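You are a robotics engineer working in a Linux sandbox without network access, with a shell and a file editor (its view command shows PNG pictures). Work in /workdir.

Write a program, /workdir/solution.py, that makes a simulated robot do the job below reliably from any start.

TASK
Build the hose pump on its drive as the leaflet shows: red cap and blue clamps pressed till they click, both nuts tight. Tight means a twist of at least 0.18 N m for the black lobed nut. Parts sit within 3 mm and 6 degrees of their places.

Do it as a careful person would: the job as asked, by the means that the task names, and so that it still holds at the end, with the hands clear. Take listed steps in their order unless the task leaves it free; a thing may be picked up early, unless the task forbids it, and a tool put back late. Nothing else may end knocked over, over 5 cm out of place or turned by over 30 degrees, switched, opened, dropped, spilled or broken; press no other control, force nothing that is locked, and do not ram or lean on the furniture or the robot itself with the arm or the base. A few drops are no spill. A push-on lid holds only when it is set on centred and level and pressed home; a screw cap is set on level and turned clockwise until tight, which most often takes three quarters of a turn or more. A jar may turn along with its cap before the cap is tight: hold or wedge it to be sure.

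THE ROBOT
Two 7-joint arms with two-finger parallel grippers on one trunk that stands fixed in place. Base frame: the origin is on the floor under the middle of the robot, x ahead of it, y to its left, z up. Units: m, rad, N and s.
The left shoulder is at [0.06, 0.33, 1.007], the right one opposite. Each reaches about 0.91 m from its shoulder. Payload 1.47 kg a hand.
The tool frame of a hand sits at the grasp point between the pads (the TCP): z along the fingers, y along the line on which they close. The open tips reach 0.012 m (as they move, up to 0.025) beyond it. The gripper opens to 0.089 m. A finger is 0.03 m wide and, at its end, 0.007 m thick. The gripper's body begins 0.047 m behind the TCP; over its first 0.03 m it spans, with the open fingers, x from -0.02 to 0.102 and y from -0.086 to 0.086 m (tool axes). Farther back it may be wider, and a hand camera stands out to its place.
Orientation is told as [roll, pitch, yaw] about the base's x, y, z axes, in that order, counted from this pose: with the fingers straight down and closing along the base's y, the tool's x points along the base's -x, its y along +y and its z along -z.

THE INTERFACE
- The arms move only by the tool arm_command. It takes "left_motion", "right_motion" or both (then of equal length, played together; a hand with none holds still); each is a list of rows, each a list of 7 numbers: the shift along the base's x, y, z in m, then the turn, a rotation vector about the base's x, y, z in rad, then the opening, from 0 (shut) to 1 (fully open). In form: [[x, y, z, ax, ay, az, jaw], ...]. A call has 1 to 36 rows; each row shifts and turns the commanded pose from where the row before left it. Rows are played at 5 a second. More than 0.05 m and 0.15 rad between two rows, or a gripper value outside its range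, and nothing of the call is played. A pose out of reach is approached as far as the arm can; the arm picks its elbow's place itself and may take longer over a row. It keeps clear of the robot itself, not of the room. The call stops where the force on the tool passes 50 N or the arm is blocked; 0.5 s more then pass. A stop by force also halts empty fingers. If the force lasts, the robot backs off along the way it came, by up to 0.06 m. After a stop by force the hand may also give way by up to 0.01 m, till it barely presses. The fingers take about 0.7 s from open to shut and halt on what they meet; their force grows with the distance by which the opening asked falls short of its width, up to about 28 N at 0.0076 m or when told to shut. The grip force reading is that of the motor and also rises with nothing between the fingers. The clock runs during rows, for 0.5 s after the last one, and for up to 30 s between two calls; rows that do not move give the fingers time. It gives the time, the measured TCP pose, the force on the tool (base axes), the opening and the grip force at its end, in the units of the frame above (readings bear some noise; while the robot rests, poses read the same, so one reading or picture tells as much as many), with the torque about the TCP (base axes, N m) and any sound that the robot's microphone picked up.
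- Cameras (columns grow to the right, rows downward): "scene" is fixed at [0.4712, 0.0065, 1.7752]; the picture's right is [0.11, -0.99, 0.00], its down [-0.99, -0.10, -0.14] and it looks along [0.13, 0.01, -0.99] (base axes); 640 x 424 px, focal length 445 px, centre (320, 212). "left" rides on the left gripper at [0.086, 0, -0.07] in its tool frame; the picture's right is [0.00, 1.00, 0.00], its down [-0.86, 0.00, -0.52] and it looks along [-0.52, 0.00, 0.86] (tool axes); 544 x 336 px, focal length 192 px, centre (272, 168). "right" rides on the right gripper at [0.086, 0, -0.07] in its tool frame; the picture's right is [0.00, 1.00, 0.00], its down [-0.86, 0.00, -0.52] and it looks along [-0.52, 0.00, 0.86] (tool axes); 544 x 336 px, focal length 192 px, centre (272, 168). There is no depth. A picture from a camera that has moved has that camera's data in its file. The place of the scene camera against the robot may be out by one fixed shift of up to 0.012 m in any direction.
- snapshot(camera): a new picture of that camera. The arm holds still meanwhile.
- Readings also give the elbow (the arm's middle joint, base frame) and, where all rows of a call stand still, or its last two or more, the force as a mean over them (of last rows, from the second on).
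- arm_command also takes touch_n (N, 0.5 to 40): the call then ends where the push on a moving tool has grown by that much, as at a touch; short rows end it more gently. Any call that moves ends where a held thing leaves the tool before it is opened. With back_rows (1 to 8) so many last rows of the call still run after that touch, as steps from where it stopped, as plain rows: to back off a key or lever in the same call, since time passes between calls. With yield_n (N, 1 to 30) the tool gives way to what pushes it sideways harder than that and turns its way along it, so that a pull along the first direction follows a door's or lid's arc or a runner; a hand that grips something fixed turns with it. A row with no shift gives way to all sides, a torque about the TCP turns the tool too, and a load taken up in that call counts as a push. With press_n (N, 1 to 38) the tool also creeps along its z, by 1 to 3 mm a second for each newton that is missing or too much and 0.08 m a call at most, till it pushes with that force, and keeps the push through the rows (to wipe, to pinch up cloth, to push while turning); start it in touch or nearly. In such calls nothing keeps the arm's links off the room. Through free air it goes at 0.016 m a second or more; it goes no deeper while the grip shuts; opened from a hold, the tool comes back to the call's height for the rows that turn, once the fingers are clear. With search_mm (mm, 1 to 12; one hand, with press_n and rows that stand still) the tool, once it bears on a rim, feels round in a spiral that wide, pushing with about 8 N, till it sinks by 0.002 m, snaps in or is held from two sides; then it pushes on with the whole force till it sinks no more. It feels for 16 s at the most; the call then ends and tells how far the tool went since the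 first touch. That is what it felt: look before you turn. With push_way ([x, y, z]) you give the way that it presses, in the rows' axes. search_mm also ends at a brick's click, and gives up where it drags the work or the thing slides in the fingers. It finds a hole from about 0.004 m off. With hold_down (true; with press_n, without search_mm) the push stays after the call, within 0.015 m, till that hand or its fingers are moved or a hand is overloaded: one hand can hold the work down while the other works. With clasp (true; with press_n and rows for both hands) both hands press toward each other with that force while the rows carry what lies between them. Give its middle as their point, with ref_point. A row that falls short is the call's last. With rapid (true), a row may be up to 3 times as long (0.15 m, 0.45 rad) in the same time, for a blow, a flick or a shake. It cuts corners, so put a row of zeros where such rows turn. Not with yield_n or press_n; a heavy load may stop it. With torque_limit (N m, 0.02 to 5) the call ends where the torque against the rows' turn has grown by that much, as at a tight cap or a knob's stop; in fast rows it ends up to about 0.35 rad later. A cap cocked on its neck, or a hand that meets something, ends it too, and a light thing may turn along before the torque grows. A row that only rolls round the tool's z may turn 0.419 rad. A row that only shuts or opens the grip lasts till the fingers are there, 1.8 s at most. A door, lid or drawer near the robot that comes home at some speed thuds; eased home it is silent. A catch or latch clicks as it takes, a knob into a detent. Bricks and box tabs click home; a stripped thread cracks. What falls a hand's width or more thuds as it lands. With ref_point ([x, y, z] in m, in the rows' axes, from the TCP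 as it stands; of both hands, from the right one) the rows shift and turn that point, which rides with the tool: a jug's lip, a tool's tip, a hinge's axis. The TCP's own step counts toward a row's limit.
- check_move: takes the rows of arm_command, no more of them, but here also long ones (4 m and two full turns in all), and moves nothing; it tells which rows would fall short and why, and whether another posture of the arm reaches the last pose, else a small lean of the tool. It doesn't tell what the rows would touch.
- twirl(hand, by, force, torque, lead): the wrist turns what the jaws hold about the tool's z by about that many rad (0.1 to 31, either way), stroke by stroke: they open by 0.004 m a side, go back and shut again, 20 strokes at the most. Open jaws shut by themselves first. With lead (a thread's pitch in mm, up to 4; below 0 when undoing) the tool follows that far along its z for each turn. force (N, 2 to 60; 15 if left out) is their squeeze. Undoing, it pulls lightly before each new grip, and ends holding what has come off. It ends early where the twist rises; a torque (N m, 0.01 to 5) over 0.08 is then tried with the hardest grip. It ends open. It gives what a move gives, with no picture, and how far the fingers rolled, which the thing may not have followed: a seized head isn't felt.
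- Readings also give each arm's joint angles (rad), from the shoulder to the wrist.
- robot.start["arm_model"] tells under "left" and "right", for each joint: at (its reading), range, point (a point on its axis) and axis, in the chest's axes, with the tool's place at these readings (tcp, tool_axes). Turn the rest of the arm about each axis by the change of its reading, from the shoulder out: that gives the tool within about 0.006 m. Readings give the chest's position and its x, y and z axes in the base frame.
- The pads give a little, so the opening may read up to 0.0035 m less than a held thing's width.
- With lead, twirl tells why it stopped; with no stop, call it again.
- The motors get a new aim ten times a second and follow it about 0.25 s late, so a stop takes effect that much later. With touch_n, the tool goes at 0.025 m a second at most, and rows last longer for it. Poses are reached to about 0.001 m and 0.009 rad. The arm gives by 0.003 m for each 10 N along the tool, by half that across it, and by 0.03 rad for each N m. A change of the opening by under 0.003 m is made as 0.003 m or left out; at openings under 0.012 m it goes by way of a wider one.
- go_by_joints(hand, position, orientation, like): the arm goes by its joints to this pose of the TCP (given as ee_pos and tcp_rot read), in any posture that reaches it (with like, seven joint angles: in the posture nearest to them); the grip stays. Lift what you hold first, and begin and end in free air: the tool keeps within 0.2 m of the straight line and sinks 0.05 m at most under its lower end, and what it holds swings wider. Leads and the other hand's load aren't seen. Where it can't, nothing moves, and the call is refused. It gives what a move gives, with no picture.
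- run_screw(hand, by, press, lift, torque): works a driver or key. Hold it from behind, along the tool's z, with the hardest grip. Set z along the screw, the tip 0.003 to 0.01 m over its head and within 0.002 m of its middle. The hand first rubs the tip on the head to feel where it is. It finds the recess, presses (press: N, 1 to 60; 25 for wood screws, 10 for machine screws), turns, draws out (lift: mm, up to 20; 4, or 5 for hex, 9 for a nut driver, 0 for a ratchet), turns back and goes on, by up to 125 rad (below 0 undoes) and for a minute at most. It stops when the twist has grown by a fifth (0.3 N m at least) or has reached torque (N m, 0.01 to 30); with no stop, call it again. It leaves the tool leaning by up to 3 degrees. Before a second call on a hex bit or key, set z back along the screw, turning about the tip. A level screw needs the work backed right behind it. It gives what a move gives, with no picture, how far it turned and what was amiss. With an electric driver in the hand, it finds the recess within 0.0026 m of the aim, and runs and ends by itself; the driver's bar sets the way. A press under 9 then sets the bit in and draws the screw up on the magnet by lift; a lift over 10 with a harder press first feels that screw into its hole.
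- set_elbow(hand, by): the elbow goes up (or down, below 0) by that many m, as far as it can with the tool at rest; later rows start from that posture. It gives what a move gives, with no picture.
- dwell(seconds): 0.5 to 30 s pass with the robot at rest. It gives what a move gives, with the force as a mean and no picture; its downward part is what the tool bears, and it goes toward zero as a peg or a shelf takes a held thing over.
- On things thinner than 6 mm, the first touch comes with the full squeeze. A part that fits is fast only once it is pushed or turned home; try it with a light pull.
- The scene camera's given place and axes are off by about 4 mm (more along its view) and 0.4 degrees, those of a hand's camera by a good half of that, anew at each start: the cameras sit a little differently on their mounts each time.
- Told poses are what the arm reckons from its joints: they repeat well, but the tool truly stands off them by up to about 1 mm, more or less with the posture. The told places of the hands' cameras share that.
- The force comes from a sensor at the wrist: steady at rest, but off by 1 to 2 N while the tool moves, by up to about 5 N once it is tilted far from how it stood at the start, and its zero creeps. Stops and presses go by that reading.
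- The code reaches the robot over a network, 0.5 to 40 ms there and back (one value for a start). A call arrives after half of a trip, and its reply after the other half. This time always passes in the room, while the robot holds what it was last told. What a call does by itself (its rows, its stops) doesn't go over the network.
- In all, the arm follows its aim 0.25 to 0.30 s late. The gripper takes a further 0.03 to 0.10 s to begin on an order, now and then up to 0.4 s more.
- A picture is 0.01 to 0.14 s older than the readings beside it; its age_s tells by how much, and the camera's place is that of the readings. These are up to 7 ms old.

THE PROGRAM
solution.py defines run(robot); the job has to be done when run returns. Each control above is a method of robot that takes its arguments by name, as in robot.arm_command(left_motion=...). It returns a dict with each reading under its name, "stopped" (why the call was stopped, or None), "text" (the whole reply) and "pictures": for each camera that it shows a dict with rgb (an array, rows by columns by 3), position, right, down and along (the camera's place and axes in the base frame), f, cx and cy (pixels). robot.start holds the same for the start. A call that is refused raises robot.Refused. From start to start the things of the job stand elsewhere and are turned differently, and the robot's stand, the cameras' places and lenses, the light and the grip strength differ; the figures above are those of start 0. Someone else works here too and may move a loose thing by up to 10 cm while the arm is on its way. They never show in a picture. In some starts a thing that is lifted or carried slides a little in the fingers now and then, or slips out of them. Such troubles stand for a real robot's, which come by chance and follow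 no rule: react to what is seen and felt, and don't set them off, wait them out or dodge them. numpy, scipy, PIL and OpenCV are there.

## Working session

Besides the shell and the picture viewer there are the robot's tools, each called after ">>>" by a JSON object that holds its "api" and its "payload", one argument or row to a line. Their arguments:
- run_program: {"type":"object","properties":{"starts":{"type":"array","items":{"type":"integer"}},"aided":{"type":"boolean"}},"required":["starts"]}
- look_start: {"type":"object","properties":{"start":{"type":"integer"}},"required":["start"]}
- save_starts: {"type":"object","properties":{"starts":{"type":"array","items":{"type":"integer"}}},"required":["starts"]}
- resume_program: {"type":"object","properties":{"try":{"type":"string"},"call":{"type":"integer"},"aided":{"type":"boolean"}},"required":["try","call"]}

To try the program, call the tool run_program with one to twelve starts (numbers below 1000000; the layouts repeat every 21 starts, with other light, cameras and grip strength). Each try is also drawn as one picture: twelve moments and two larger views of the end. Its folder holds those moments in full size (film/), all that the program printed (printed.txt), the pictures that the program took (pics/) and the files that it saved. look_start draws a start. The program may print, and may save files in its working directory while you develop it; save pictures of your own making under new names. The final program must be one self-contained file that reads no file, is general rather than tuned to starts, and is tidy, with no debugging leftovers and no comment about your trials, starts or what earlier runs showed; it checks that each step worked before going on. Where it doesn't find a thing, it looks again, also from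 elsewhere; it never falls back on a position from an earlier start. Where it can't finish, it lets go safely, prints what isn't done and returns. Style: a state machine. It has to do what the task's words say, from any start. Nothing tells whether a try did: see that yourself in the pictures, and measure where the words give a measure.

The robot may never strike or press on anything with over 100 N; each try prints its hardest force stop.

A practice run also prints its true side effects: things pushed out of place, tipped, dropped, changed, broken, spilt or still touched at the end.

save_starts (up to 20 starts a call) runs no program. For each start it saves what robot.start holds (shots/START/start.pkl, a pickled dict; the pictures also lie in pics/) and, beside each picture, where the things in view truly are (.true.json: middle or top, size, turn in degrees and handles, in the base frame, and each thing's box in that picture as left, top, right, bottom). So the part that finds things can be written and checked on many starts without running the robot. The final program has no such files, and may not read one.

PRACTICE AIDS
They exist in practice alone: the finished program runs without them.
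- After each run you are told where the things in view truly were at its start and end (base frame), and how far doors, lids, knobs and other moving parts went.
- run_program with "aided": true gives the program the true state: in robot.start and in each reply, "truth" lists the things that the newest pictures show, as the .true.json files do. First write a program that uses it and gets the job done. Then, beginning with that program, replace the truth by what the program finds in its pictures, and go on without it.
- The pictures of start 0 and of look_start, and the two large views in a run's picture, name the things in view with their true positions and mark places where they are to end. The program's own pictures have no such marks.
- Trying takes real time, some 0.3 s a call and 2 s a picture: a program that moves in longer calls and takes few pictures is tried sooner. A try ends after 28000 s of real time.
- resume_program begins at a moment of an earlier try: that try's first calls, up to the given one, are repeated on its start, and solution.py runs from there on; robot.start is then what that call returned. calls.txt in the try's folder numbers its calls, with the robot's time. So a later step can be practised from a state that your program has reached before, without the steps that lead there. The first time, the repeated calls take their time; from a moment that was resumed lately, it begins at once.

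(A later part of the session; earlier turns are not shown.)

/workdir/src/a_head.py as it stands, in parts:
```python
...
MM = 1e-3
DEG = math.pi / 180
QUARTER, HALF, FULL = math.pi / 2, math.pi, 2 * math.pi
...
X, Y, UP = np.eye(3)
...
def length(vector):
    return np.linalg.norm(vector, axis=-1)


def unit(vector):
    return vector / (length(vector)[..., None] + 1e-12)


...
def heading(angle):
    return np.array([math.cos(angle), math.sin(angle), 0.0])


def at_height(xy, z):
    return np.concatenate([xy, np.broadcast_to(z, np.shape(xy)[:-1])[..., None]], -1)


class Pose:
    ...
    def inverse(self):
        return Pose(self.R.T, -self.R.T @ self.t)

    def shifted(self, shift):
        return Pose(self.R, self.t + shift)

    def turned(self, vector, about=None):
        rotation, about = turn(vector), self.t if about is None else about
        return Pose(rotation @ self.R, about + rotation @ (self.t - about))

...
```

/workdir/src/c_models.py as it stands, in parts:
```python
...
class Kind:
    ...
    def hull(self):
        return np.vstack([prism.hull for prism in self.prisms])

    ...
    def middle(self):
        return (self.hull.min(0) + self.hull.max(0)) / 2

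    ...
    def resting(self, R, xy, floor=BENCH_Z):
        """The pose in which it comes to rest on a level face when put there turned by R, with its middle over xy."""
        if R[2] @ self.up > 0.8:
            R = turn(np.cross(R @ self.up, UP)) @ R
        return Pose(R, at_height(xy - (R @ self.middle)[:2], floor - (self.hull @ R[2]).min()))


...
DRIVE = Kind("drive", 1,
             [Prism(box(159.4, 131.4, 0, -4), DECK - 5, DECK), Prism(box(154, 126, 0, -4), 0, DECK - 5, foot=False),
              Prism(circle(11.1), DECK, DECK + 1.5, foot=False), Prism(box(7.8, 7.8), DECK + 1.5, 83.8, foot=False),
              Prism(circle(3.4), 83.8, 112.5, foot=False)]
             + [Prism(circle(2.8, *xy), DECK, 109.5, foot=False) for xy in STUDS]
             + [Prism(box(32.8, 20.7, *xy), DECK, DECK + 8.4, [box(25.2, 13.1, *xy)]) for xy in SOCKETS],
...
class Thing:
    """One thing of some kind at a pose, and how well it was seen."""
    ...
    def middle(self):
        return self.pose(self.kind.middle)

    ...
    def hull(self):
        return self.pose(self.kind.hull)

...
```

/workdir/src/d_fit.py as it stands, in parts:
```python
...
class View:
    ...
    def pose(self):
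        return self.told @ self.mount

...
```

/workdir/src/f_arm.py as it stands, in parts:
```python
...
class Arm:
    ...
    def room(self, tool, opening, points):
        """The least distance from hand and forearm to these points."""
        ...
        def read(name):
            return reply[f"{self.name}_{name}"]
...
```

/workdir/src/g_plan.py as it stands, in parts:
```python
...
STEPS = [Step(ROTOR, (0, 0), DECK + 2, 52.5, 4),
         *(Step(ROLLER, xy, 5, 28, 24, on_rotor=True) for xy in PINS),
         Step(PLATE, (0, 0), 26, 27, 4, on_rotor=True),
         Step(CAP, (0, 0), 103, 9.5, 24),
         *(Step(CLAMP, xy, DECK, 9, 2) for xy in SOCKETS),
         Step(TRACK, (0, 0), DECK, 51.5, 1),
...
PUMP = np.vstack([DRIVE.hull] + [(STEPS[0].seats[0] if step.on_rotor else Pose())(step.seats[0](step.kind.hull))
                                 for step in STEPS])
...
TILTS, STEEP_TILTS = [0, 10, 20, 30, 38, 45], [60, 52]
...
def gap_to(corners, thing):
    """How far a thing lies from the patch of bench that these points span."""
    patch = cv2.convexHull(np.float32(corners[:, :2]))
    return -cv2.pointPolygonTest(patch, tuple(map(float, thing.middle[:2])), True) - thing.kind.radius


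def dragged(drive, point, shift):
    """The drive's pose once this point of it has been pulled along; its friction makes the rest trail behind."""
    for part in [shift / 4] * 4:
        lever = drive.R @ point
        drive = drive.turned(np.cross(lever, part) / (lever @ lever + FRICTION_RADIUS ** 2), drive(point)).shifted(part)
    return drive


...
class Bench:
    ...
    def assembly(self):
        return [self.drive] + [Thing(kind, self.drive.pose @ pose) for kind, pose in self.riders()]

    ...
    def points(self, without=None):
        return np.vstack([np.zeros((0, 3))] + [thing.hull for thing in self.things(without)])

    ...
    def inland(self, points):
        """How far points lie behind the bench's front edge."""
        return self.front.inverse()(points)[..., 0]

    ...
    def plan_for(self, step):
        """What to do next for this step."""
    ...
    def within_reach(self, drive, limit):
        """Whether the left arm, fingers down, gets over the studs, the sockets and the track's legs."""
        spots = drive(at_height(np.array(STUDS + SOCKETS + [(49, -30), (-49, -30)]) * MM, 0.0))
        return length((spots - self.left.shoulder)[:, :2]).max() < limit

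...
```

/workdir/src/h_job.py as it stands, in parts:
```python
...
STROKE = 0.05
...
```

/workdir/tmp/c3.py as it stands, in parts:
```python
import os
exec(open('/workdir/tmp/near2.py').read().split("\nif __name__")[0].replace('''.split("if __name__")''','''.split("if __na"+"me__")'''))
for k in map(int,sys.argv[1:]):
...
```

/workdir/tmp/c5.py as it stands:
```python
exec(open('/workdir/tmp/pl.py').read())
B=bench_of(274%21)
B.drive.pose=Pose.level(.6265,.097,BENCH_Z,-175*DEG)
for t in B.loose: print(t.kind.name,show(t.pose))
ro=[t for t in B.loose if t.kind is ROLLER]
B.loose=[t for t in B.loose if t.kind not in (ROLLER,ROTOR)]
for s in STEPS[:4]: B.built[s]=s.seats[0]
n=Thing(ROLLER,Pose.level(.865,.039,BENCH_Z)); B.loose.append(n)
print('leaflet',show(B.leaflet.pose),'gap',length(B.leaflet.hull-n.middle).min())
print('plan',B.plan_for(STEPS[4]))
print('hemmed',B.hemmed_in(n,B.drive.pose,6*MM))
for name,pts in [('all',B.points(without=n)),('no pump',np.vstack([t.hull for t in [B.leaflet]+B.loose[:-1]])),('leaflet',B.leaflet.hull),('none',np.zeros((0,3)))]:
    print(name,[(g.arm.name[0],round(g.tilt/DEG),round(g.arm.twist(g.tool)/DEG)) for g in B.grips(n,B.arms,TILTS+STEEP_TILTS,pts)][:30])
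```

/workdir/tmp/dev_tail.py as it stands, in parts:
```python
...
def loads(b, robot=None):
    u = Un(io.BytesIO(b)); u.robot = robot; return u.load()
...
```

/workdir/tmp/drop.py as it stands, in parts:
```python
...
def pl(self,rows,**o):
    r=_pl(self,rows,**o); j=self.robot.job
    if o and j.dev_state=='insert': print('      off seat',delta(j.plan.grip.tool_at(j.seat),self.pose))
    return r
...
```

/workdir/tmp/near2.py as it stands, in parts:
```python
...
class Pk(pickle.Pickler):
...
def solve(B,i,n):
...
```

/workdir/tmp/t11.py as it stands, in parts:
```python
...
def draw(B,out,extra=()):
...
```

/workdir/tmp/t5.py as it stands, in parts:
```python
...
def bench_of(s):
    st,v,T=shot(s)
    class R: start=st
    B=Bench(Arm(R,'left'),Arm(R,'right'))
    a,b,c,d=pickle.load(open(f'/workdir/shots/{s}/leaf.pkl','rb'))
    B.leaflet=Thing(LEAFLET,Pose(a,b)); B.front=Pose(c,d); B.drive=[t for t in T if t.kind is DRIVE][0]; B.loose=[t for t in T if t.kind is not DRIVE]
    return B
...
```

```bash
cd /workdir && cat src/f_arm.py && cat src/a_head.py
```

```text
# ---------------------------------------------------------------- the arms

class Setback(Exception):
    """Something did not go as planned."""


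JAW = 0.089
TRAVEL_Z = 0.885
CARRY_HEIGHT, CARRY_ROOM, CARRY_STEP = 0.02, 0.012, 0.02
UPPER_ARM, FOREARM, WRIST_OFFSET, HAND_LENGTH = 0.2977, 0.3512, 0.076, 0.2468
FOREARM_RADIUS = 0.11
GENTLE = 4 * MM
PRESSES = [10, 18, 25, 31, 36, 38, 38]
NOTCH = 12 * MM
MAX_STRETCH = 0.641
MAX_TWIST = 2.7
PARK_AZIMUTH = 70 * DEG
PARK_JOINTS = [-PARK_AZIMUTH, -0.26, 0, 2.19, 0, 1.21, 0]
HAND_CAMERA = Pose(Rotation.from_matrix(np.array([[0, 1, 0], [-0.856, 0, -0.517], [-0.517, 0, 0.856]]).T).as_matrix(),
                   (0.086, 0, -0.07))


def tip_reach(opening):
    """How far the fingertips stand out beyond the TCP; they swing on links."""
    return (math.sqrt(55 ** 2 - (opening / MM / 2 - 9) ** 2) - 30) * MM


@lru_cache(maxsize=None)
def hand_blocks(opening_mm):
    """The hand as blocks (x, y and z ranges in the tool frame): fingers, linkage, palm, body, plug, camera."""
    gap, tip = opening_mm / 2, tip_reach(opening_mm * MM) / MM
    one_side = [((-15.5, 15.5), (gap, gap + 7), (tip - 42, tip)),
                ((-9, 9), (gap + 7, gap + 13), (tip - 42, tip - 14)),
                ((-19, 19), (gap, gap + 19), (-47, tip - 40)),
                ((-12, 12), (gap + 19, 0.8 * gap + 54), (-77, tip - 52))]
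    blocks = [block for x, y, z in one_side for block in ((x, y, z), (x, (-y[1], -y[0]), z))]
    return np.array(blocks + [((-22, 22), (-53, 53), (-77, -45)), ((-38, 38), (-58, 58), (-290, -77)),
                              ((-64, -38), (-20, 20), (-130, -88)), ((22, 103), (-22, 22), (-105, -47))])


@lru_cache(maxsize=None)
def hand_screens(opening_mm):
    """The parts of the hand that its own camera sees."""
    return [Prism(box(x[1] - x[0] + 2, y[1] - y[0] + 2, x.mean(), y.mean()), z[0], z[1])
            for x, y, z in hand_blocks(opening_mm)[:-3]]


def tool_pose(position, facing, tilt=0.0):
    """The fingers down with the camera toward a bearing, then tilted so that the camera rises."""
    x = math.cos(tilt) * heading(facing) + math.sin(tilt) * UP
    y = heading(facing - QUARTER)
    return Pose(np.array([x, y, np.cross(x, y)]).T, position)


def facing_of(tool):
    return bearing(tool.R[:, 1]) + QUARTER


def tilted_less(tool, angle):
    return tool.turned(-tool.R[:, 1] * np.clip(math.asin(tool.R[2, 0]), 0, angle))


def eased(count):
    """Shares of a move done after each row; the fastest row covers no more than one part in count."""
    speeds = np.array([0.3, 0.7, *[1.0] * max(count - 2, 0), 0.7, 0.3] if count > 1 else [0.6, 0.4])
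    return np.cumsum(speeds) / speeds.sum()


class Arm:
    def __init__(self, robot, name):
        self.robot, self.name = robot, name
        self.side = 1 if name == "left" else -1
        self.shoulder = np.add(robot.start["chest position"], robot.start["arm_model"][name]["point"][0])
        self.mount, self.calibrated = Pose(), False
        self.opening, self.load, self.parked = JAW, None, False
        self.clicked = self.popped = False
        self.note(robot.start)

    # what the arm can reach

    def azimuth(self, tool):
        return bearing(tool.t - self.shoulder)

    def twist(self, tool):
        return wrap(facing_of(tool) - self.azimuth(tool))

    def posture(self, tool):
        """With the elbow up: the distance from shoulder to wrist, the wrist's bend and roll, wrist and elbow."""
        axis = tool.R[:, 2]
        flange, elbow = tool.t - HAND_LENGTH * axis, self.shoulder
        for _ in range(2):
            side = unit(elbow - flange - axis * (axis @ (elbow - flange)))
            wrist = flange + WRIST_OFFSET * side
            span = length(wrist - self.shoulder)
            way = (wrist - self.shoulder) / span
            along = min((span ** 2 + UPPER_ARM ** 2 - FOREARM ** 2) / (2 * span), UPPER_ARM)
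            elbow = self.shoulder + along * way + math.sqrt(UPPER_ARM ** 2 - along ** 2) * unit(UP - way * way[2])
        bend = math.atan2((elbow - wrist) @ side, (wrist - elbow) @ axis)
        return span, bend, math.atan2(side @ tool.R[:, 1], -side @ tool.R[:, 0]), wrist, elbow

    def reaches(self, tool, strain=0):
        """Whether the arm gets there; with a strain of 1 it may use up the margin that plans leave."""
        span, bend, roll, _, _ = self.posture(tool)
        return (span < MAX_STRETCH + strain * 4 * MM and bend > 0.45 - strain * 0.05
                and max(abs(roll), abs(self.twist(tool))) < MAX_TWIST + strain * 0.08)

    def pulled_in(self, tool):
        for _ in range(4):
            tool = tool.shifted(-heading(self.azimuth(tool)) * max(0, self.posture(tool)[0] - MAX_STRETCH + 2 * MM))
        return tool

    def room(self, tool, opening, points):
        """The least distance from hand and forearm to these points."""
        if not len(points):
            return math.inf
        blocks = hand_blocks(round(opening / MM)) * MM
        local = tool.inverse()(points)
        local = local[(np.abs(local[:, :2]) < 0.13).all(1), None]
        gaps = length(np.maximum(np.maximum(blocks[:, :, 0] - local, local - blocks[:, :, 1]), 0))
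        _, _, _, wrist, elbow = self.posture(tool)
        forearm = [point for point in np.linspace(wrist, elbow, 6) if point[2] < 0.99]
        return min([gaps.min(initial=0.03)] + [length(points - point).min() - FOREARM_RADIUS for point in forearm])

    @staticmethod
    def spare_height(tool, opening):
        """How much lower the hand could be without coming too near the bench; the fingertips may come nearest."""
        blocks = hand_blocks(round(opening / MM)) * MM
        lowest = tool.t[2] + (blocks * tool.R[2, :, None]).min(2).sum(1) - BENCH_Z
        return min(lowest[:2].min() - 0.5 * MM, lowest[2:].min() - 6 * MM)

    def height_over(self, tool, points):
        """The TCP's height at which the hand and its load, turned as in this pose, pass over the points."""
        load = self.load.held(self.load.kind.hull)
        blocks = np.vstack([hand_blocks(round(self.width / MM)) * MM, [np.stack([load.min(0), load.max(0)], 1)]])
        local, up = tool.inverse()(points)[:, None], np.where(np.abs(tool.R[2]) < 1e-9, 1e-9, tool.R[2])
        a, b = (local - blocks[:, :, 0] + CARRY_ROOM) / up, (local - blocks[:, :, 1] - CARRY_ROOM) / up
        enter, leave = np.minimum(a, b).max(2), np.maximum(a, b).min(2)
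        spare = min(tool(load)[:, 2].min() - BENCH_Z - CARRY_HEIGHT, self.spare_height(tool, self.width) - CARRY_ROOM)
        return tool.t[2] + leave[enter < leave].max(initial=-spare)

    # moving

    def note(self, reply):
        """Keeps the readings of a reply."""
        def read(name):
            return reply[f"{self.name}_{name}"]
        self.pose = Pose(Rotation.from_euler("xyz", read("tcp_rot")).as_matrix() @ np.diag([-1, 1, -1]), read("ee_pos"))
        self.width, self.joints, self.elbow = read("width"), np.array(read("joint angles")), read("elbow")
        self.clicked |= any(sound in str(reply.get("heard")) for sound in ("snap", "click"))
        self.popped |= "pop" in str(reply.get("heard"))
        return reply

    def play(self, rows, **options):
        """Plays rows of shift and turn. Tells whether a stop that was asked for ended them."""
        self.parked = False
        rows = [[*map(float, row), float(self.opening / JAW)] for row in rows]
        for start in range(0, len(rows), 36):
            reply = self.note(self.robot.arm_command(**{f"{self.name}_motion": rows[start:start + 36]}, **options))
            if self.load and self.width < self.load.width - 5 * MM:
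                self.release(8 * MM)
                raise Setback("the part slipped out of the fingers")
            if reply["stopped"] and options:
                return True
            if reply["stopped"] or "out of reach" in reply["text"]:
                raise Setback(f"the {self.name} arm was stopped: {reply['stopped'] or 'out of reach'}")
        return False

    def between(self, start, goal, step):
        """Poses along a straight line, turning the way that keeps the wrist within its range."""
        swing = self.twist(goal) + self.azimuth(goal) - self.twist(start) - self.azimuth(start)
        rest = start.turn_to(goal.turned(-UP * swing))
        count = math.ceil(max(length(goal.t - start.t) / step, (abs(swing) + length(rest)) / 0.14))
        return [start.turned(rest * share).turned(UP * swing * share).shifted((goal.t - start.t) * share)
                for share in eased(count)]

    def follow(self, poses):
        self.play([np.append(b.t - a.t, a.turn_to(b)) for a, b in zip(poses, poses[1:])] + [np.zeros(6)])

    def move(self, *goals, step=0.045):
        poses = [self.pose]
        for goal in goals:
            if goal is goals[-1] or length(goal.t - poses[-1].t) > 5 * MM or length(poses[-1].turn_to(goal)) > 0.05:
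                poses += self.between(poses[-1], goal, step)
        self.follow(poses)

    def spin(self, angle):
        """Rolls about the tool's own axis."""
        shares = np.diff(eased(math.ceil(abs(angle) / 0.4)), prepend=0)
        self.play([np.append(np.zeros(3), self.pose.R[:, 2] * angle * share) for share in shares] + [np.zeros(6)])

    def lower(self, legs, touch, up=UP):
        """Goes straight down in legs of (distance, step). Tells whether a touch ended it."""
        rows = []
        for distance, step in legs:
            count = math.ceil(distance / step)
            rows += [np.append(-up * distance / count, np.zeros(3)) for _ in range(count)]
        return bool(rows) and self.play(rows, touch_n=touch)

    def feel_in(self):
        """Lets a part that bears on a rim feel round for its way in."""
        self.play([np.zeros(6)] * 5, press_n=12, search_mm=3)

    def held_fast(self):
        """Whether the load stays down under a light pull."""
        before = self.pose.t[2]
        return self.play([np.append(UP * MM, np.zeros(3))] * 6, touch_n=4) and self.pose.t[2] < before + 3 * MM

    def press_home(self, part, R):
        """Presses on a part with the fingertips, harder and harder, and eases off. Tells whether it clicked."""
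        over = Pose(R, at_height(part.middle[:2], part.hull[:, 2].max() + 0.036))
        height = max(self.pose.t[2], over.t[2])
        self.move(*(Pose(pose.R, at_height(pose.t[:2], height)) for pose in (self.pose, over)), over, step=GENTLE)
        self.set_jaws(NOTCH if np.ptp(part.hull @ R[:, 1]) > 20 * MM else 0)
        if self.lower([(0.016, 1.5 * MM)], touch=3):
            for force in PRESSES:
                if not self.clicked:
                    self.play([np.zeros(6)] * 8, press_n=force, yield_n=1.5)
            self.play([np.zeros(6)] * 4, press_n=1, yield_n=1)
        return self.clicked

    def raise_elbow(self):
        """With the hand tilted, a low elbow would bring the forearm down on things."""
        short = self.posture(self.pose)[-1][2] - self.elbow[2]
        if short > 0.015 and self.pose.lean < HALF - 25 * DEG:
            self.note(self.robot.set_elbow(hand=self.name, by=float(short)))

    def overhead(self, tool):
        """The same pose at a height where the hand and its load pass over everything."""
        lowest = tool.t[2] - 0.03
        if self.load:
            lowest = min(lowest, self.load.in_hand(tool).hull[:, 2].min())
        return self.pulled_in(tool.shifted(UP * max(0, TRAVEL_Z - lowest)))

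    def travel(self, goal):
        """Up, across with the fingers down, and down to the goal."""
        def ways_up(tool):
            raised = self.overhead(tool)
            return [raised, self.overhead(tool_pose(raised.t, facing_of(tool)))]
        way = [*ways_up(self.pose), *ways_up(goal)[::-1]]
        if goal.lean < HALF - 25 * DEG:
            self.move(*way)
            self.raise_elbow()
            way = []
        self.move(*way, goal)

    def low_line(self, goal, points, relief):
        """Poses to the goal, just over what stands between and tilted less by the relief, if the arm reaches them."""
        stops = [self.pulled_in(tilted_less(pose, relief)) for pose in (self.pose, goal) if relief]
        line = [self.pose]
        for stop in (*stops, goal):
            line += self.between(line[-1], stop, CARRY_STEP)
        needs, rows = np.array([self.height_over(pose, points) for pose in line]), np.arange(len(line))
        needs[[0, -1]] = np.maximum(needs[[0, -1]], (self.pose.t[2], goal.t[2]))
        heights = (needs - CARRY_STEP * np.maximum(np.abs(rows[:, None] - rows) - 1, 0)).max(1)
        line = [Pose(pose.R, at_height(pose.t[:2], z)) for pose, z in zip(line, heights)]
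        return line if all(self.reaches(pose, strain=1) for pose in line) else None

    def carry(self, goal, points):
        """Takes the load to the goal as low as it can, so that it cannot fall far."""
        line = first(self.low_line(goal, points, relief * DEG) for relief in range(0, 61, 10))
        if line:
            self.follow([self.pose, *self.between(self.pose, line[0], CARRY_STEP), *line[1:],
                         *self.between(line[-1], goal, CARRY_STEP)])
        else:
            self.travel(goal)

    def twirl(self, by, torque):
        """Screws on what is between the fingers, or undoes it. Tells how far they rolled, and why they stopped."""
        reply = self.note(self.robot.twirl(hand=self.name, by=float(np.clip(by, -31, 31)), force=15, torque=torque,
                                           lead=math.copysign(1.0, by)))
        self.opening = self.width
        return abs(reply["fingers rolled"]), reply["stopped"]

    def set_jaws(self, opening):
        self.opening = min(opening, JAW)
        self.play([np.zeros(6)] * 2)

    def release(self, extra):
        self.load = None
        self.set_jaws(self.width + extra)

    def take_again(self, grip):
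        self.load = grip
        self.set_jaws(0)

    def park(self):
        """Goes to the robot's side, out of the cameras' way, and takes the posture with the elbow up."""
        if self.parked:
            return
        azimuth = self.side * PARK_AZIMUTH
        goal = tool_pose(self.shoulder + 0.4 * heading(azimuth), azimuth)
        if self.pose.t[2] < 0.99:
            self.travel(goal)
        if np.abs(self.joints - PARK_JOINTS).max() > 0.35:
            self.note(self.robot.go_by_joints(hand=self.name, position=goal.t.tolist(),
                                              orientation=[0, 0, wrap(azimuth + HALF)], like=PARK_JOINTS))
        self.parked = True

    def look(self):
        picture = self.robot.snapshot(camera=self.name)["pictures"][self.name]
        screens = [(hand_screens(round(self.width / MM)), self.pose)]
        if self.load:
            screens.append(self.load.in_hand(self.pose).solid)
        return View(picture, self.pose @ HAND_CAMERA, self.mount, screens)

    def own_view(self, view):
        """The same picture in the tool's frame, to see what the fingers hold."""
        return View(view.picture, HAND_CAMERA, self.mount, [(view.screens[0][0], Pose())])


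"""Builds the hose pump on its drive, in the leaflet's order.

The parts are found by fitting their shapes to the cameras' pictures. The left arm builds them in; what it cannot
take as it lies is first moved or stood up on the bench. Job, at the end of the file, is the state machine.
"""
import math
from collections import Counter
from contextlib import contextmanager, suppress
from functools import cached_property, lru_cache
from itertools import chain, islice, product

import cv2
import numpy as np
from scipy.ndimage import maximum_filter
from scipy.spatial import cKDTree
from scipy.spatial.transform import Rotation

MM = 1e-3
DEG = math.pi / 180
QUARTER, HALF, FULL = math.pi / 2, math.pi, 2 * math.pi
BENCH_Z = 0.74
X, Y, UP = np.eye(3)


def first(options):
    return next(filter(None, options), None)


def best_first(rated_options):
    return [option for _, option in sorted(rated_options, key=lambda pair: -pair[0])]


# ---------------------------------------------------------------- poses

def wrap(angle, period=FULL):
    return (angle + period / 2) % period - period / 2


def turn(vector):
    return Rotation.from_rotvec(vector).as_matrix()


def length(vector):
    return np.linalg.norm(vector, axis=-1)


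def unit(vector):
    return vector / (length(vector)[..., None] + 1e-12)


def bearing(vector):
    return math.atan2(vector[1], vector[0])


def heading(angle):
    return np.array([math.cos(angle), math.sin(angle), 0.0])


def at_height(xy, z):
    return np.concatenate([xy, np.broadcast_to(z, np.shape(xy)[:-1])[..., None]], -1)


class Pose:
    """A rigid frame: rotation R and origin t."""

    def __init__(self, R=np.eye(3), t=(0, 0, 0)):
        self.R = np.array(R, float)
        self.t = np.array(t, float)

    @staticmethod
    def level(x, y, z, yaw=0.0):
        return Pose(turn(UP * yaw), (x, y, z))

    def __matmul__(self, other):
        return Pose(self.R @ other.R, self.R @ other.t + self.t)

    def __call__(self, points):
        return np.asarray(points) @ self.R.T + self.t

    def inverse(self):
        return Pose(self.R.T, -self.R.T @ self.t)

    def shifted(self, shift):
        return Pose(self.R, self.t + shift)

    def turned(self, vector, about=None):
        rotation, about = turn(vector), self.t if about is None else about
        return Pose(rotation @ self.R, about + rotation @ (self.t - about))

    def turn_to(self, other):
        return Rotation.from_matrix(other.R @ self.R.T).as_rotvec()

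    @property
    def yaw(self):
        return bearing(self.R[:, 0])

    @property
    def lean(self):
        return math.acos(np.clip(self.R[2, 2], -1, 1))


def spun(pose, angle):
    """The pose turned about its own z."""
    return pose.turned(pose.R[:, 2] * angle)
```

```bash
cd /workdir && nproc && free -g | head -2 && cat tmp/near.py && cat tmp/rec.py && cat tmp/build.py && cat tmp/ed.py && cat src/c_models.py
```

```text
2
               total        used        free      shared  buff/cache   available
Mem:               3           0           3           0           0           3
exec(open('/workdir/tmp/pl.py').read())
def advance(B,upto):
    for step in STEPS[:upto]:
        for it in range(24):
            p=B.plan_for(step)
            if p is None: return False
            if p.seat is not None:
                B.loose.remove(p.thing); B.built[step]=step.seats[p.seat]; break
            if p.thing is B.drive:
                sh=p.goal.t-B.drive.pose.t; B.drive.pose=B.drive.pose.shifted(unit(sh)*min(length(sh)+.012,STROKE)*.7); continue
            B.loose[B.loose.index(p.thing)]=Thing(p.thing.kind,p.thing.kind.resting(p.goal.R,p.goal(p.thing.kind.middle)[:2]))
    return True
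def case(k,maxgap):
    rng=np.random.default_rng(k); B=bench_of(k%20); i=rng.choice([1,2,3,4,6,7,8,11,12]); step=STEPS[i]
    if not advance(B,i): return None
    t=[t for t in B.loose if t.kind is step.kind]; t=min(t,key=lambda t:length(t.middle-B.left.shoulder)); B.loose.remove(t)
    wall=cKDTree(B.drive.pose(at_height(np.vstack([np.linspace(a,b,160) for a,b in zip(DRIVE.prisms[1].loops[0],np.roll(DRIVE.prisms[1].loops[0],1,0))]),0.))[:,:2])
    others=cKDTree(np.vstack([o.hull for o in B.loose+[B.leaflet]])[:,:2])
    corners=B.drive.pose(at_height(DRIVE.prisms[1].loops[0],0.))
    for _ in range(5000):
        xy=B.drive.pose.t[:2]+rng.uniform(-.15,.15,2); lies=lies_at(step.kind,xy,BENCH_Z)
        falls=[np.eye(3),*step.kind.falls]; R=turn(UP*rng.uniform(0,FULL))@falls[rng.integers(len(falls))]
        n=Thing(step.kind,step.kind.resting(R,xy)); g=wall.query(n.hull[:,:2])[0].min()
        if gap_to(corners,n)+step.kind.radius>5*MM and 0.6*MM<g<maxgap and others.query(n.hull[:,:2])[0].min()>2*MM and B.inland(n.hull).min()>0.005: break
    B.loose.append(n); B.upset.add(step.kind)
    return B,i,n,g
if __name__=='__main__':
    bad=tot=0
    for k in range(int(sys.argv[1]),int(sys.argv[2])):
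        c=case(k,0.03)
        if not c: continue
        B,i,n,g=c; last=max(j for j,s in enumerate(STEPS) if s.kind is n.kind); where=np.round(B.drive.pose.inverse()(n.middle)*1000); far=length((n.middle-B.left.shoulder)[:2]); lean=n.lean
        B.built_=None; t0=time.time()
        S=STEPS[:]; ok=True
        for step in STEPS[i:last+1]:
            for it in range(12):
                p=B.plan_for(step)
                if p is None: ok=False; break
                if p.seat is not None: B.loose.remove(p.thing); B.built[step]=step.seats[p.seat]; break
                if p.thing is B.drive: B.drive.pose=p.goal; continue
                B.loose[B.loose.index(p.thing)]=Thing(p.thing.kind,p.thing.kind.resting(p.goal.R,p.goal(p.thing.kind.middle)[:2]))
            else: ok=False
            if not ok: break
        tot+=1; bad+=not ok
        if not ok: print(k,n.kind.name,f'gap {g*1000:.0f} lean {lean/DEG:.0f} far {far*1000:.0f}',where,f'{time.time()-t0:.0f}s',flush=True)
    print('bad',bad,'of',tot)
exec(open('/workdir/tmp/lib.py').read())
import io
G=globals()
KINDS = {k.name: k for k in (DRIVE, LEAFLET, BENCH) + PARTS}
class Un(pickle.Unpickler):
    def persistent_load(s, p):
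        if p[0] == 'prism': return Prism(p[1][0], p[2], p[3], [h[::-1] for h in p[1][1:]])
        return {'kind': lambda: KINDS[p[1]], 'step': lambda: STEPS[p[1]], 'robot': lambda: None, 'class': lambda: G[p[1]]}[p[0]]()
def loads(b): return Un(io.BytesIO(b)).load()
def rundir(n): return glob.glob(f'/workdir/runs/{n:03d}_*' if isinstance(n,int) else '/workdir/runs/%03d_start%d'%n)[0]
def records(n):
    d=rundir(n); R=[loads(b) for b in pickle.load(open(d+'/record.pkl','rb'))]
    pics=sorted((f for f in glob.glob(d+'/pics/*.png') if 'scene' not in f and not f.split('/')[-1].startswith('000_')),key=lambda f:int(f.split('/')[-1].split('_')[0]))
    assert 0<=len(pics)-len(R)<=3,(len(pics),len(R)); pics=pics[len(pics)-len(R):]
    for r,f in zip(R,pics):
        v=r['view']; p=dict(v['cam']); p['rgb']=np.array(Image.open(f).convert('RGB')); r['file']=f; r['call']=v['call']
        r['view']=View(p,v['told'],v['mount'],v['screens'])
    return R
def checks(n): return pickle.load(open(rundir(n)+'/check.pkl','rb'))
def show(p): return f"({p.t[0]*1000:.1f} {p.t[1]*1000:.1f} {p.t[2]*1000:.1f} y{p.yaw/DEG:.1f})"
def delta(a, b): return f"[{np.round((b.t-a.t)*1000,2)} {np.round(a.turn_to(b)/DEG,2)}]"
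import sys, glob, pickle, base64, zlib, re, argparse
ap=argparse.ArgumentParser(); ap.add_argument('--final',action='store_true'); ap.add_argument('--resume',nargs=2); ap.add_argument('--stop',default='False'); ap.add_argument('--verbose',action='store_true'); ap.add_argument('--extra'); ap.add_argument('--out',default='/workdir/solution.py')
a=ap.parse_args()
src=''.join(open(f).read() for f in sorted(glob.glob('/workdir/src/[a-z]_*.py')))
if not a.final:
    job=src[src.index('class Job'):]
    names=set(re.findall(r'self\.(\w+)\b(?!\()',job))&set(re.findall(r'    def (\w+)\(self\)',job))-{'step','seat'}
    head=f"\nSTATE_NAMES={sorted(names)}\nVERBOSE={a.verbose}\nSTOP=lambda job,name: {a.stop}\n"
    if a.resume:
        rs=(a.resume[0]+':*').split(':'); d=glob.glob(f'/workdir/runs/{int(rs[0]):03d}_start{rs[1]}')[0]; n,name,b=pickle.load(open(d+'/check.pkl','rb'))[int(a.resume[1])]
        head+=f"RESUME_CALL={n}\nRESUME_STATE={name!r}\nRESUME={base64.b64encode(zlib.compress(b))!r}\n"; print('try',d.split('/')[-1],'call',n,name)
    else: head+="RESUME_CALL=0\nRESUME=None\n"
    src+=head+open('/workdir/tmp/dev_tail.py').read().replace('\nEXTRA\n','\n'+(open(a.extra).read() if a.extra else '')+'\n')
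compile(src,'solution.py','exec'); open(a.out,'w').write(src); print(len(src.split('\n')),'lines')
def sub(p,*pairs):
    p='/workdir/'+p; s=open(p).read()
    for a,b in pairs:
        assert s.count(a)==1,(a,s.count(a))
        s=s.replace(a,b)
    open(p,'w').write(s)
# ---------------------------------------------------------------- the things of the job (sizes in mm)

class Pinch:
    """Two opposite faces of a part: their distance, the line across them and the point between them.

    lift: how much higher than elsewhere on this part the fingertips stay.
    """

    def __init__(self, width, axis, centre, flat=True, lift=0):
        self.width, self.axis, self.centre = width * MM, np.array(axis), np.array(centre) * MM
        self.flat, self.lift = flat, lift * MM


def all_round(width, step, start=0, z=0):
    return [Pinch(width, heading(angle * DEG), (0, 0, z), flat=False) for angle in np.arange(start, 180, step)]


def by_ends(height):
    return [Pinch(height, UP, (0, 0, height / 2))]


class Kind:
    """A sort of thing.

    prisms: its solid, the main face first.
    tint: its range of each of a view's tints.
    period: the turn about its z after which it looks the same, 0 if it is round.
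    pinches, tips: where it can be gripped, and how high over its underside the fingertips then stay.
    up: which of its axes points up once it is built in.
    falls: for a small part, the turns from its first pose into the others in which it can come to rest.
    spare: where a large part is gripped when it lies on its back, and the drive when it is built on.
    """

    def __init__(self, name, count, prisms, tint, period, pinches=(), tips=0, up=UP, falls=(), spare=()):
        self.name, self.count, self.prisms, self.period = name, count, prisms, period
        self.tint = np.array(tint, np.float32).T
        self.pinches, self.tips, self.up, self.falls, self.spare = pinches, tips * MM, up, falls, spare

    @cached_property
    def hull(self):
        return np.vstack([prism.hull for prism in self.prisms])

    @cached_property
    def middle(self):
        return (self.hull.min(0) + self.hull.max(0)) / 2

    @cached_property
    def radius(self):
        return length((self.hull - self.middle)[:, :2]).max()

    @property
    def large(self):
        return self.radius > 30 * MM

    def resting(self, R, xy, floor=BENCH_Z):
        """The pose in which it comes to rest on a level face when put there turned by R, with its middle over xy."""
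        if R[2] @ self.up > 0.8:
            R = turn(np.cross(R @ self.up, UP)) @ R
        return Pose(R, at_height(xy - (R @ self.middle)[:2], floor - (self.hull @ R[2]).min()))


ANY = (-9, 9)
BLACK = [(-9, -0.38), (-0.03, 0.06), (-0.09, 0.04)]
ON_SIDE, ON_EDGE, OVERTURNED = turn(X * QUARTER), turn(Y * QUARTER), turn(X * HALF)
DECK = 58
STUDS = [(63.3, 0), (-63.3, 0)]
SOCKETS = [(30.1, -56.2), (-30.1, -56.2)]
PINS = arc(0, 0, 29.1, 45, 315, 4)

DRIVE = Kind("drive", 1,
             [Prism(box(159.4, 131.4, 0, -4), DECK - 5, DECK), Prism(box(154, 126, 0, -4), 0, DECK - 5, foot=False),
              Prism(circle(11.1), DECK, DECK + 1.5, foot=False), Prism(box(7.8, 7.8), DECK + 1.5, 83.8, foot=False),
              Prism(circle(3.4), 83.8, 112.5, foot=False)]
             + [Prism(circle(2.8, *xy), DECK, 109.5, foot=False) for xy in STUDS]
             + [Prism(box(32.8, 20.7, *xy), DECK, DECK + 8.4, [box(25.2, 13.1, *xy)]) for xy in SOCKETS],
             [(-0.2, 9), (-0.03, 0.04), (-0.09, 0.02)], FULL, all_round(8, 90), tips=DECK + 6,
             spare=[Pinch(5.6, axis, (*xy, 0), flat=False, lift=39.5) for xy in STUDS for axis in (X, Y)])
ROTOR = Kind("rotor", 1,
             [Prism(circle(36.1), 0, 5), Prism(circle(8.8), 5, 26.2, [box(8.6, 8.6)])]
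             + [Prism(circle(2.6, *xy), 5, 33.2, foot=False) for xy in PINS],
             BLACK, QUARTER, all_round(18, 90) + all_round(63.4, 90, start=45), tips=9,
             spare=all_round(72.2, 12, z=2.5))
ROLLER = Kind("roller", 4, [Prism(circle(9.75), 0, 19.3, [circle(3.3)])],
              [ANY, (0.18, 0.7), (0.16, 9)], 0, all_round(19.7, 15, z=10) + by_ends(19.3), tips=5, falls=[ON_SIDE])
ROLLERS_ON_ROTOR = [Prism(circle(9.75, *xy), 5, 24.3, [circle(3.3, *xy)]) for xy in PINS]
PLATE = Kind("plate", 1,
             [Prism(circle(35.8), 0, 4, [circle(3.6, *xy) for xy in PINS]), Prism(circle(11), 4, 16, [circle(3.7)])],
             [(-0.28, 9), (-0.03, 0.05), (-0.08, 0.035)], QUARTER, all_round(22, 45), tips=6.5,
             spare=all_round(71.6, 12, z=2))
CAP = Kind("cap", 1, [Prism(circle(8.3), 0, 13), Prism(circle(3.8), 0, 0.1)],
           [ANY, (0.25, 9), (-0.05, 0.11)], 0, all_round(16.6, 15, z=7) + by_ends(13), tips=2.5,
           falls=[ON_SIDE, OVERTURNED])
CLAMP = Kind("clamp", 2,
             [Prism(mirrored([(11.9, -16.3), (11.9, 16.3), (6, 16.3), (3.7, 11.3), (4.3, 5.2), (3.1, 2.3), (1, 1.3)]),
                    0.2, 11.8)],
             [ANY, (-9, -0.1), (-9, -0.25)], FULL,
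             [Pinch(24, X, (0, 0, 6)), Pinch(33, Y, (0, 0, 6))] + by_ends(12), tips=14, up=Y,
             falls=[ON_SIDE, ON_SIDE.T, ON_EDGE])
TRACK = Kind("track", 1,
             [Prism(np.vstack([mirrored(np.vstack([[(43.3, -40), (55.2, -40)], arc(63.4, 0, 10.7, -140, 140, 28),
                                                   arc(0, 0, 55.1, 8, 88, 22)])), arc(0, 0, 43.3, 180, 0, 46)]),
                    0, 35.4, [circle(3.6, *xy) for xy in STUDS])],
             [(0, 9), (0, 0.1), (0.035, 0.16)], FULL,
             [Pinch(12, X, (49.2, -31.5, 0)), Pinch(12, X, (-49.2, -31.5, 0))]
             + [Pinch(14, heading(angle * DEG), 48 * heading(angle * DEG)) for angle in (40, 65, 90, 115, 140)],
             tips=20)
COVER = Kind("cover", 1,
             [Prism(mirrored(np.vstack([[(55.4, -39.7)], arc(63.3, 0, 11, -26, 45, 7), arc(0, 0, 55.1, 45, 88, 12)])),
                    0, 5, [circle(3.5, *xy) for xy in STUDS]),
              Prism(circle(17), 5, 28), Prism(box(70.4, 11.6, 0, -30.8), 5, 5.1)],
             [(-0.7, -0.12), (-0.18, -0.055), (-0.14, -0.01)], FULL, all_round(34.5, 15), tips=9)
NUT = Kind("nut", 2,
           [Prism(arc(0, 0, 11.8 + 0.8 * np.cos(np.arange(72) * 30 * DEG), 0, 355, 72), 5.5, 16.3, [circle(2.6)]),
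            Prism(circle(7), 0, 5.5)],
           BLACK, 60 * DEG, all_round(26, 15, z=11) + by_ends(16.3), tips=4,
           falls=[ON_SIDE, OVERTURNED, turn(X * 47 * DEG)])
LEAFLET = Kind("leaflet", 1, [Prism([(0, 0), (200, 0), (138, 283)], -210, 210)],
               [(-0.15, 9), (0, 0.25), (-0.05, 0.15)], FULL, up=Y)
BENCH = Kind("bench", 1, [], [(-0.6, 0.35), (-0.06, 0.06), (-0.06, 0.06)], 0)
PARTS = (COVER, TRACK, ROTOR, PLATE, CLAMP, ROLLER, CAP, NUT)
Y_UP = Pose(ON_SIDE)


class Thing:
    """One thing of some kind at a pose, and how well it was seen."""

    def __init__(self, kind, pose, score=1.0):
        self.kind, self.pose, self.score = kind, pose, score

    @property
    def middle(self):
        return self.pose(self.kind.middle)

    @property
    def hull(self):
        return self.pose(self.kind.hull)

    @property
    def floor(self):
        return self.hull[:, 2].min()

    @property
    def raised(self):
        """Whether it lies on something else than the bench."""
        return self.floor > BENCH_Z + 3.5 * MM

    @property
    def askew(self):
        """Whether it is a large part that does not lie flat on the bench."""
        return self.kind.large and self.kind in PARTS and (self.lean > 4 * DEG or self.raised)

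    @property
    def on_its_back(self):
        return self.askew and self.lean > 100 * DEG

    def righted(self):
        """The thing laid flat on the bench if it only leans or rests on something, else itself."""
        if self.on_its_back or not self.askew:
            return self
        R = turn(unit(np.cross(self.up, UP)) * self.lean) @ self.pose.R
        return Thing(self.kind, self.kind.resting(R, self.middle[:2]))

    def spin_toward(self, pose):
        """Of the poses in which it looks the same, takes the nearest to this one."""
        angle, period = self.pose.turn_to(pose) @ self.pose.R[:, 2], self.kind.period
        self.pose = spun(self.pose, angle - (wrap(angle, period) if period else 0))

    @property
    def face(self):
        """Points under its main face, or halfway through it where that does not lie on top."""
        prism = self.kind.prisms[0]
        return self.pose(prism.marrow - UP * (self.pose.lean > 0.5) * (prism.z1 - prism.z0) / 2)

    @property
    def solid(self):
        return self.kind.prisms, self.pose

    @property
    def up(self):
        return self.pose.R @ self.kind.up

    @property
    def lean(self):
        return math.acos(np.clip(self.up[2], -1, 1))

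    @property
    def upright(self):
        return self.lean < 25 * DEG
```

```bash
cd /workdir && mkdir -p tmp/mv && cat > tmp/mv.py <<'EOF'
import os
exec(open('/workdir/tmp/near2.py').read().split("if __name__")[0])
def dumps(o):
    f=io.BytesIO(); Pk(f).dump(o); return f.getvalue()
def apply(B,p,step):
    if p.seat is not None: B.loose.remove(p.thing); B.built[step]=step.seats[p.seat]; return True
    if p.thing is B.drive:
        c=p.grip.pinch.centre; sh=p.goal(c)-B.drive.pose(c); B.drive.pose=dragged(B.drive.pose,c,unit(sh)*min(length(sh)+.012,STROKE)*.75)
    else: B.loose[B.loose.index(p.thing)]=Thing(p.thing.kind,p.thing.kind.resting(p.goal.R,p.goal(p.thing.kind.middle)[:2]))
def states(s):
    f=f'/workdir/tmp/mv/{s}.pkl'
    if not os.path.exists(f):
        B=bench_of(s); out=[]
        for a in B.arms: a.robot=None
        for i,step in enumerate(STEPS):
            for it in range(24):
                p=B.plan_for(step)
                out.append(dumps((B,i,None if p.thing is B.drive else B.loose.index(p.thing))))
                if apply(B,p,step): break
        pickle.dump(out,open(f,'wb'))
    return pickle.load(open(f,'rb'))
def moved(s,k):
    rng=np.random.default_rng(1000*s+k); S=states(s)
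    B,i,j=loads(S[rng.integers(len(S))])
    if j is None or rng.random()<.3: j=rng.integers(len(B.loose))
    t=B.loose[j]; tree=cKDTree(B.points(without=t)[:,:2]); corners=B.drive.pose(at_height(DRIVE.prisms[0].loops[0],0.))
    for _ in range(300):
        n=Thing(t.kind,t.pose.shifted(heading(rng.uniform(0,FULL))*rng.uniform(.06,.1)).turned(UP*rng.uniform(-.5,.5)))
        if min(length(n.middle-a.shoulder) for a in B.arms)>LIMIT: continue
        if tree.query(n.hull[:,:2])[0].min()>.015 and gap_to(corners,n)>.01 and B.inland(n.hull).min()>.01 and all(length((n.middle-o.middle)[:2])>.8*(n.kind.radius+o.kind.radius) for o in B.loose if o is not t):
            B.loose[j]=n; return B,i,n
LIMIT=0.91
if __name__=='__main__':
    bad=tot=0; K=int(sys.argv[3])
    only=[tuple(map(int,a.split(':'))) for a in sys.argv[4:]]
    for s,k in only or product(range(int(sys.argv[1]),int(sys.argv[2])),range(K)):
        c=moved(s,k)
        if not c: continue
        B,i,n=c; tot+=1
        far=[round(length((n.middle-a.shoulder)[:2])*1000) for a in B.arms]
        if not only and far[0]<660 and gap_to(B.drive.pose(at_height(DRIVE.prisms[0].loops[0],0.)),n)>.08: continue
        xy=np.round(n.middle[:2]*1000); t0=time.time()
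        ok,trail=solve(B,i,n); bad+=not ok
        if not ok or only: print(f'{s}:{k}',ok,n.kind.name,'step',i,xy,'far',far,f'{time.time()-t0:.0f}s',*trail,flush=True)
    print('bad',bad,'of',tot)
EOF
cat tmp/lib.py | head -30; (timeout 560 python tmp/mv.py 0 10 40 > tmp/mv_0.txt 2>&1 & timeout 560 python tmp/mv.py 10 20 40 > tmp/mv_1.txt 2>&1; wait); cat tmp/mv_0.txt tmp/mv_1.txt
```

```text
import pickle, sys, json, glob, time
from PIL import Image
for _f in sorted(glob.glob('/workdir/src/[a-z]_*.py')): exec(compile(open(_f).read(),_f,'exec'))
np.set_printoptions(precision=4,suppress=True,linewidth=160)
def grid(ims,cols,out='/workdir/tmp/v.png'):
    ims=list(ims)
    while len(ims)%cols: ims.append(np.zeros_like(ims[0]))
    Image.fromarray(np.vstack([np.hstack(ims[i:i+cols]) for i in range(0,len(ims),cols)])).save(out)
def told_of(p): return Pose(Rotation.from_matrix(np.array([p["right"], p["down"], p["along"]], float).T).as_matrix(), p["position"])
def overlay(view,items,size=500,pad=1.25,text=None,others=(),focus=None):
    uvs=[]
    for shape,pose in items:
        e=Edges(view,shape,pose,[it for it in items if it[1] is not pose]+list(others)); uvs.append(view.project(pose(e.points)))
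    a=np.vstack(uvs if focus is None else [uvs[k] for k in focus])
    if len(a)==0: a=np.array([[0,0],[544,336.]])
    c=(a.min(0)+a.max(0))/2; h=(a.max(0)-a.min(0)).max()/2*pad+2; s=size/(2*h)
    M=np.array([[s,0,size/2-s*c[0]],[0,s,size/2-s*c[1]]])
    im=cv2.warpAffine(view.rgb,M,(size,size),flags=cv2.INTER_CUBIC)
    for k,uv in enumerate(uvs):
        for p in uv: cv2.circle(im,tuple(np.round(((p-c)*s+size/2)*16).astype(int)),12,[(0,255,0),(255,0,255),(0,255,255)][k%3],-1,cv2.LINE_AA,4)
    if text: cv2.putText(im,text,(4,14),0,0.5,(255,255,0),1)
    return im
KIND={'pump drive':DRIVE,'cream pump track':TRACK,'black pump rotor':ROTOR,'orange roller':ROLLER,'silver rotor plate':PLATE,'clear pump cover':COVER,'red rotor cap':CAP,'blue tube clamp':CLAMP,'black lobed nut':NUT}
OFF={DRIVE:4,TRACK:-7.3,COVER:-7.5}
def true_things(T):
    out=[]
    for t in T:
        if t['name'] not in KIND: continue
        k=KIND[t['name']]
        out.append(Thing(k,Pose.level(*t['centre'][:2],.74,t['yaw']*DEG+(HALF if k is CLAMP else 0))@Pose(t=(0,OFF.get(k,0)*MM,0))))
Traceback (most recent call last):
  File "/workdir/tmp/mv.py", line 2, in <module>
    exec(open('/workdir/tmp/near2.py').read().split("if __name__")[0])
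    ~~~~^^^^^^^^^^^^^^^^^^^^^^^^^^^^^^^^^^^^^^^^^^^^^^^^^^^^^^^^^^^^^^
  File "<string>", line 2
    exec(open('/workdir/tmp/near.py').read().split("
                                                   ^
SyntaxError: unterminated string literal (detected at line 2)
Traceback (most recent call last):
  File "/workdir/tmp/mv.py", line 2, in <module>
    exec(open('/workdir/tmp/near2.py').read().split("if __name__")[0])
    ~~~~^^^^^^^^^^^^^^^^^^^^^^^^^^^^^^^^^^^^^^^^^^^^^^^^^^^^^^^^^^^^^^
  File "<string>", line 2
    exec(open('/workdir/tmp/near.py').read().split("
                                                   ^
SyntaxError: unterminated string literal (detected at line 2)
```

```bash
cd /workdir && sed -i "2s/.*/exec(open('\/workdir\/tmp\/near2.py').read().split('\\\\nif __name__')[0])/" tmp/mv.py && head -3 tmp/mv.py; (timeout 570 python tmp/mv.py 0 10 40 > tmp/mv_0.txt 2>&1 & timeout 570 python tmp/mv.py 10 20 40 > tmp/mv_1.txt 2>&1; wait); cat tmp/mv_0.txt tmp/mv_1.txt
```

```text
import os
exec(open('/workdir/tmp/near2.py').read().split('\nif __name__')[0])
def dumps(o):
bad 0 of 400
bad 0 of 400
```

```bash
cd /workdir && sed -i 's/if not only and far\[0\]<660 and .*: continue/if not only and min(far)<FAR: continue/; s/^LIMIT=0.91/LIMIT=0.91; FAR=800/' tmp/mv.py && (timeout 570 python tmp/mv.py 0 10 400 > tmp/mv_0.txt 2>&1 & timeout 570 python tmp/mv.py 10 20 400 > tmp/mv_1.txt 2>&1; wait); cat tmp/mv_0.txt tmp/mv_1.txt; python - <<'EOF'
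exec(open('/workdir/tmp/pl.py').read())
for s in range(20):
    B=bench_of(s)
    print(s,[ (t.kind.name[:3],round(min(length((t.middle-a.shoulder)[:2]) for a in B.arms)*1000)) for t in B.loose if min(length((t.middle-a.shoulder)[:2]) for a in B.arms)>.75])
EOF
```

```text
3:255 False rotor step 0 [892.  94.] far [865, 934] 11s
4:364 False nut step 0 [ 917. -182.] far [998, 870] 34s D32 roll20 rolr0 capr30 clal52 clal52 covr20
6:206 False clamp step 8 [864.  22.] far [861, 878] 6s
7:255 False roller step 3 [865.   9.] far [867, 873] 22s rolr0
8:199 False clamp step 3 [864. 108.] far [834, 916] 8s rolr38 rolr0 capr30 clal52 D102 D63 D28
8:223 False clamp step 0 [888.  81.] far [865, 925] 14s D36 rolr38 rolr0 capr30 clal52
8:298 False clamp step 4 [879. 104.] far [850, 927] 17s capr30 clal52 D158 D121 D80 D40
8:350 False clamp step 8 [872. 115.] far [840, 926] 9s D120 D81 D40
8:368 False clamp step 6 [874.  67.] far [855, 905] 8s clal52 D108 D71 D32
8:370 False clamp step 3 [873.  57.] far [858, 901] 9s rolr38 rolr0 capr30 clal52
8:373 False clamp step 8 [881.  49.] far [868, 904] 8s
bad 11 of 4000
13:215 False cover step 10 [ 901. -105.] far [947, 871] 14s
13:387 False cover step 10 [ 914. -151.] far [980, 873] 15s
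14:203 False cover step 8 [887.  56.] far [872, 913] 43s tral30
18:339 False cap step 3 [882.  43.] far [871, 903] 17s rolr0
bad 4 of 4000
0 [('cov', 793)]
1 [('rol', 761), ('cov', 825)]
2 [('cov', 832)]
3 [('rot', 781)]
4 [('rol', 779), ('cov', 752), ('nut', 858)]
5 [('cov', 776)]
6 [('tra', 820), ('cla', 794)]
7 [('rol', 809), ('nut', 760)]
8 [('cla', 774)]
9 [('rol', 785)]
10 []
11 []
12 [('cov', 770)]
13 [('cov', 801)]
14 [('tra', 831), ('cov', 827)]
15 [('rol', 759), ('cov', 785)]
16 [('cov', 757)]
17 [('cap', 789)]
18 [('cov', 782), ('cap', 798)]
19 [('cap', 805)]
```

```bash
cd /workdir && cat > tmp/c6.py <<'EOF'
exec(open('/workdir/tmp/c5.py').read().split("print('leaflet'")[0])
drive=B.drive.pose; corners=at_height(DRIVE.prisms[0].loops[0],0.)
grips=B.grips(B.drive,[B.left],[0]); best={tuple(g.pinch.centre):g for g in reversed(grips)}.values()
want=B.grips(n,B.arms,TILTS+STEEP_TILTS,B.leaflet.hull)
now=drive.inverse()(np.vstack([t.hull for t in B.assembly()]))
for g in best:
    print('stud',g.pinch.centre)
    for x in np.arange(.06,-.12,-.02):
        row=''
        for y in np.arange(.3,-.3,-.02):
            p=dragged(drive,g.pinch.centre,np.array([x,y,0]))
            if not B.within_reach(p,.685): c='r'
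            elif B.inland(p(corners)).min()<0: c='e'
            else:
                a=[round(w.tilt/DEG) for w in want if w.arm.room(w.tool,w.opening,p(PUMP))>8*MM]
                b=[round(w.tilt/DEG) for w in want if w.arm.room(w.tool,w.opening,p(now))>8*MM]
                c='A' if 45 in a else 'a' if a else 'B' if 45 in b else 'b' if b else '.'
            row+=c
        print(f'{x:5.2f}',row)
Image.fromarray(draw(B,None)).save('/workdir/tmp/v.png')
EOF
python tmp/c6.py | tail -24
```

```text
nut (574.0 -238.0 740.0 y-21.0)
clamp (726.0 -178.0 740.0 y-34.0)
nut (668.0 -154.0 740.0 y169.0)
cap (737.0 -252.0 740.0 y132.0)
stud [0.0633 0.     0.    ]
 0.06 AAAaab...rrrrrrrrrrrr..rrrrrrr
 0.04 AAAAab.....rrrrrrrr.....rrrrrr
 0.02 eeeeeeeee.....rr...eeeeeeerrrr
-0.00 eeeeeeeeeeee.....eeeeeeeeeerrr
-0.02 eeeeeeeeeeeeeeeeeeeeeeeeeeeerr
-0.04 eeeeeeeeeeeeeeeeeeeeeeeeeeeeer
-0.06 eeeeeeeeeeeeeeeeeeeeeeeeeeeeee
-0.08 eeeeeeeeeeeeeeeeeeeeeeeeeeeeee
-0.10 eeeeeeeeeeeeeeeeeeeeeeeeeeeeee
stud [-0.0633  0.      0.    ]
 0.06 rrrrrrrrrrrrrrrrrrrrrrrrrrrrrr
 0.04 AAAAAaa....rrrrrrrrrrrrrrrrrrr
 0.02 AAAAaab........rrrrrrrrrrrrrrr
-0.00 AAAAaab...........rrrrrrrrrrrr
-0.02 AAAAaa...eeeeeeeeeeerrrrrrrrrr
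-0.04 AAAAab..eeeeeeeeeeeeeerrrrrrrr
-0.06 AAAAabeeeeeeeeeeeeeeeeerrrrrrr
-0.08 AAAAaeeeeeeeeeeeeeeeeeeerrrrrr
-0.10 eeeeeeeeeeeeeeeeeeeeeeeeerrrrr
```

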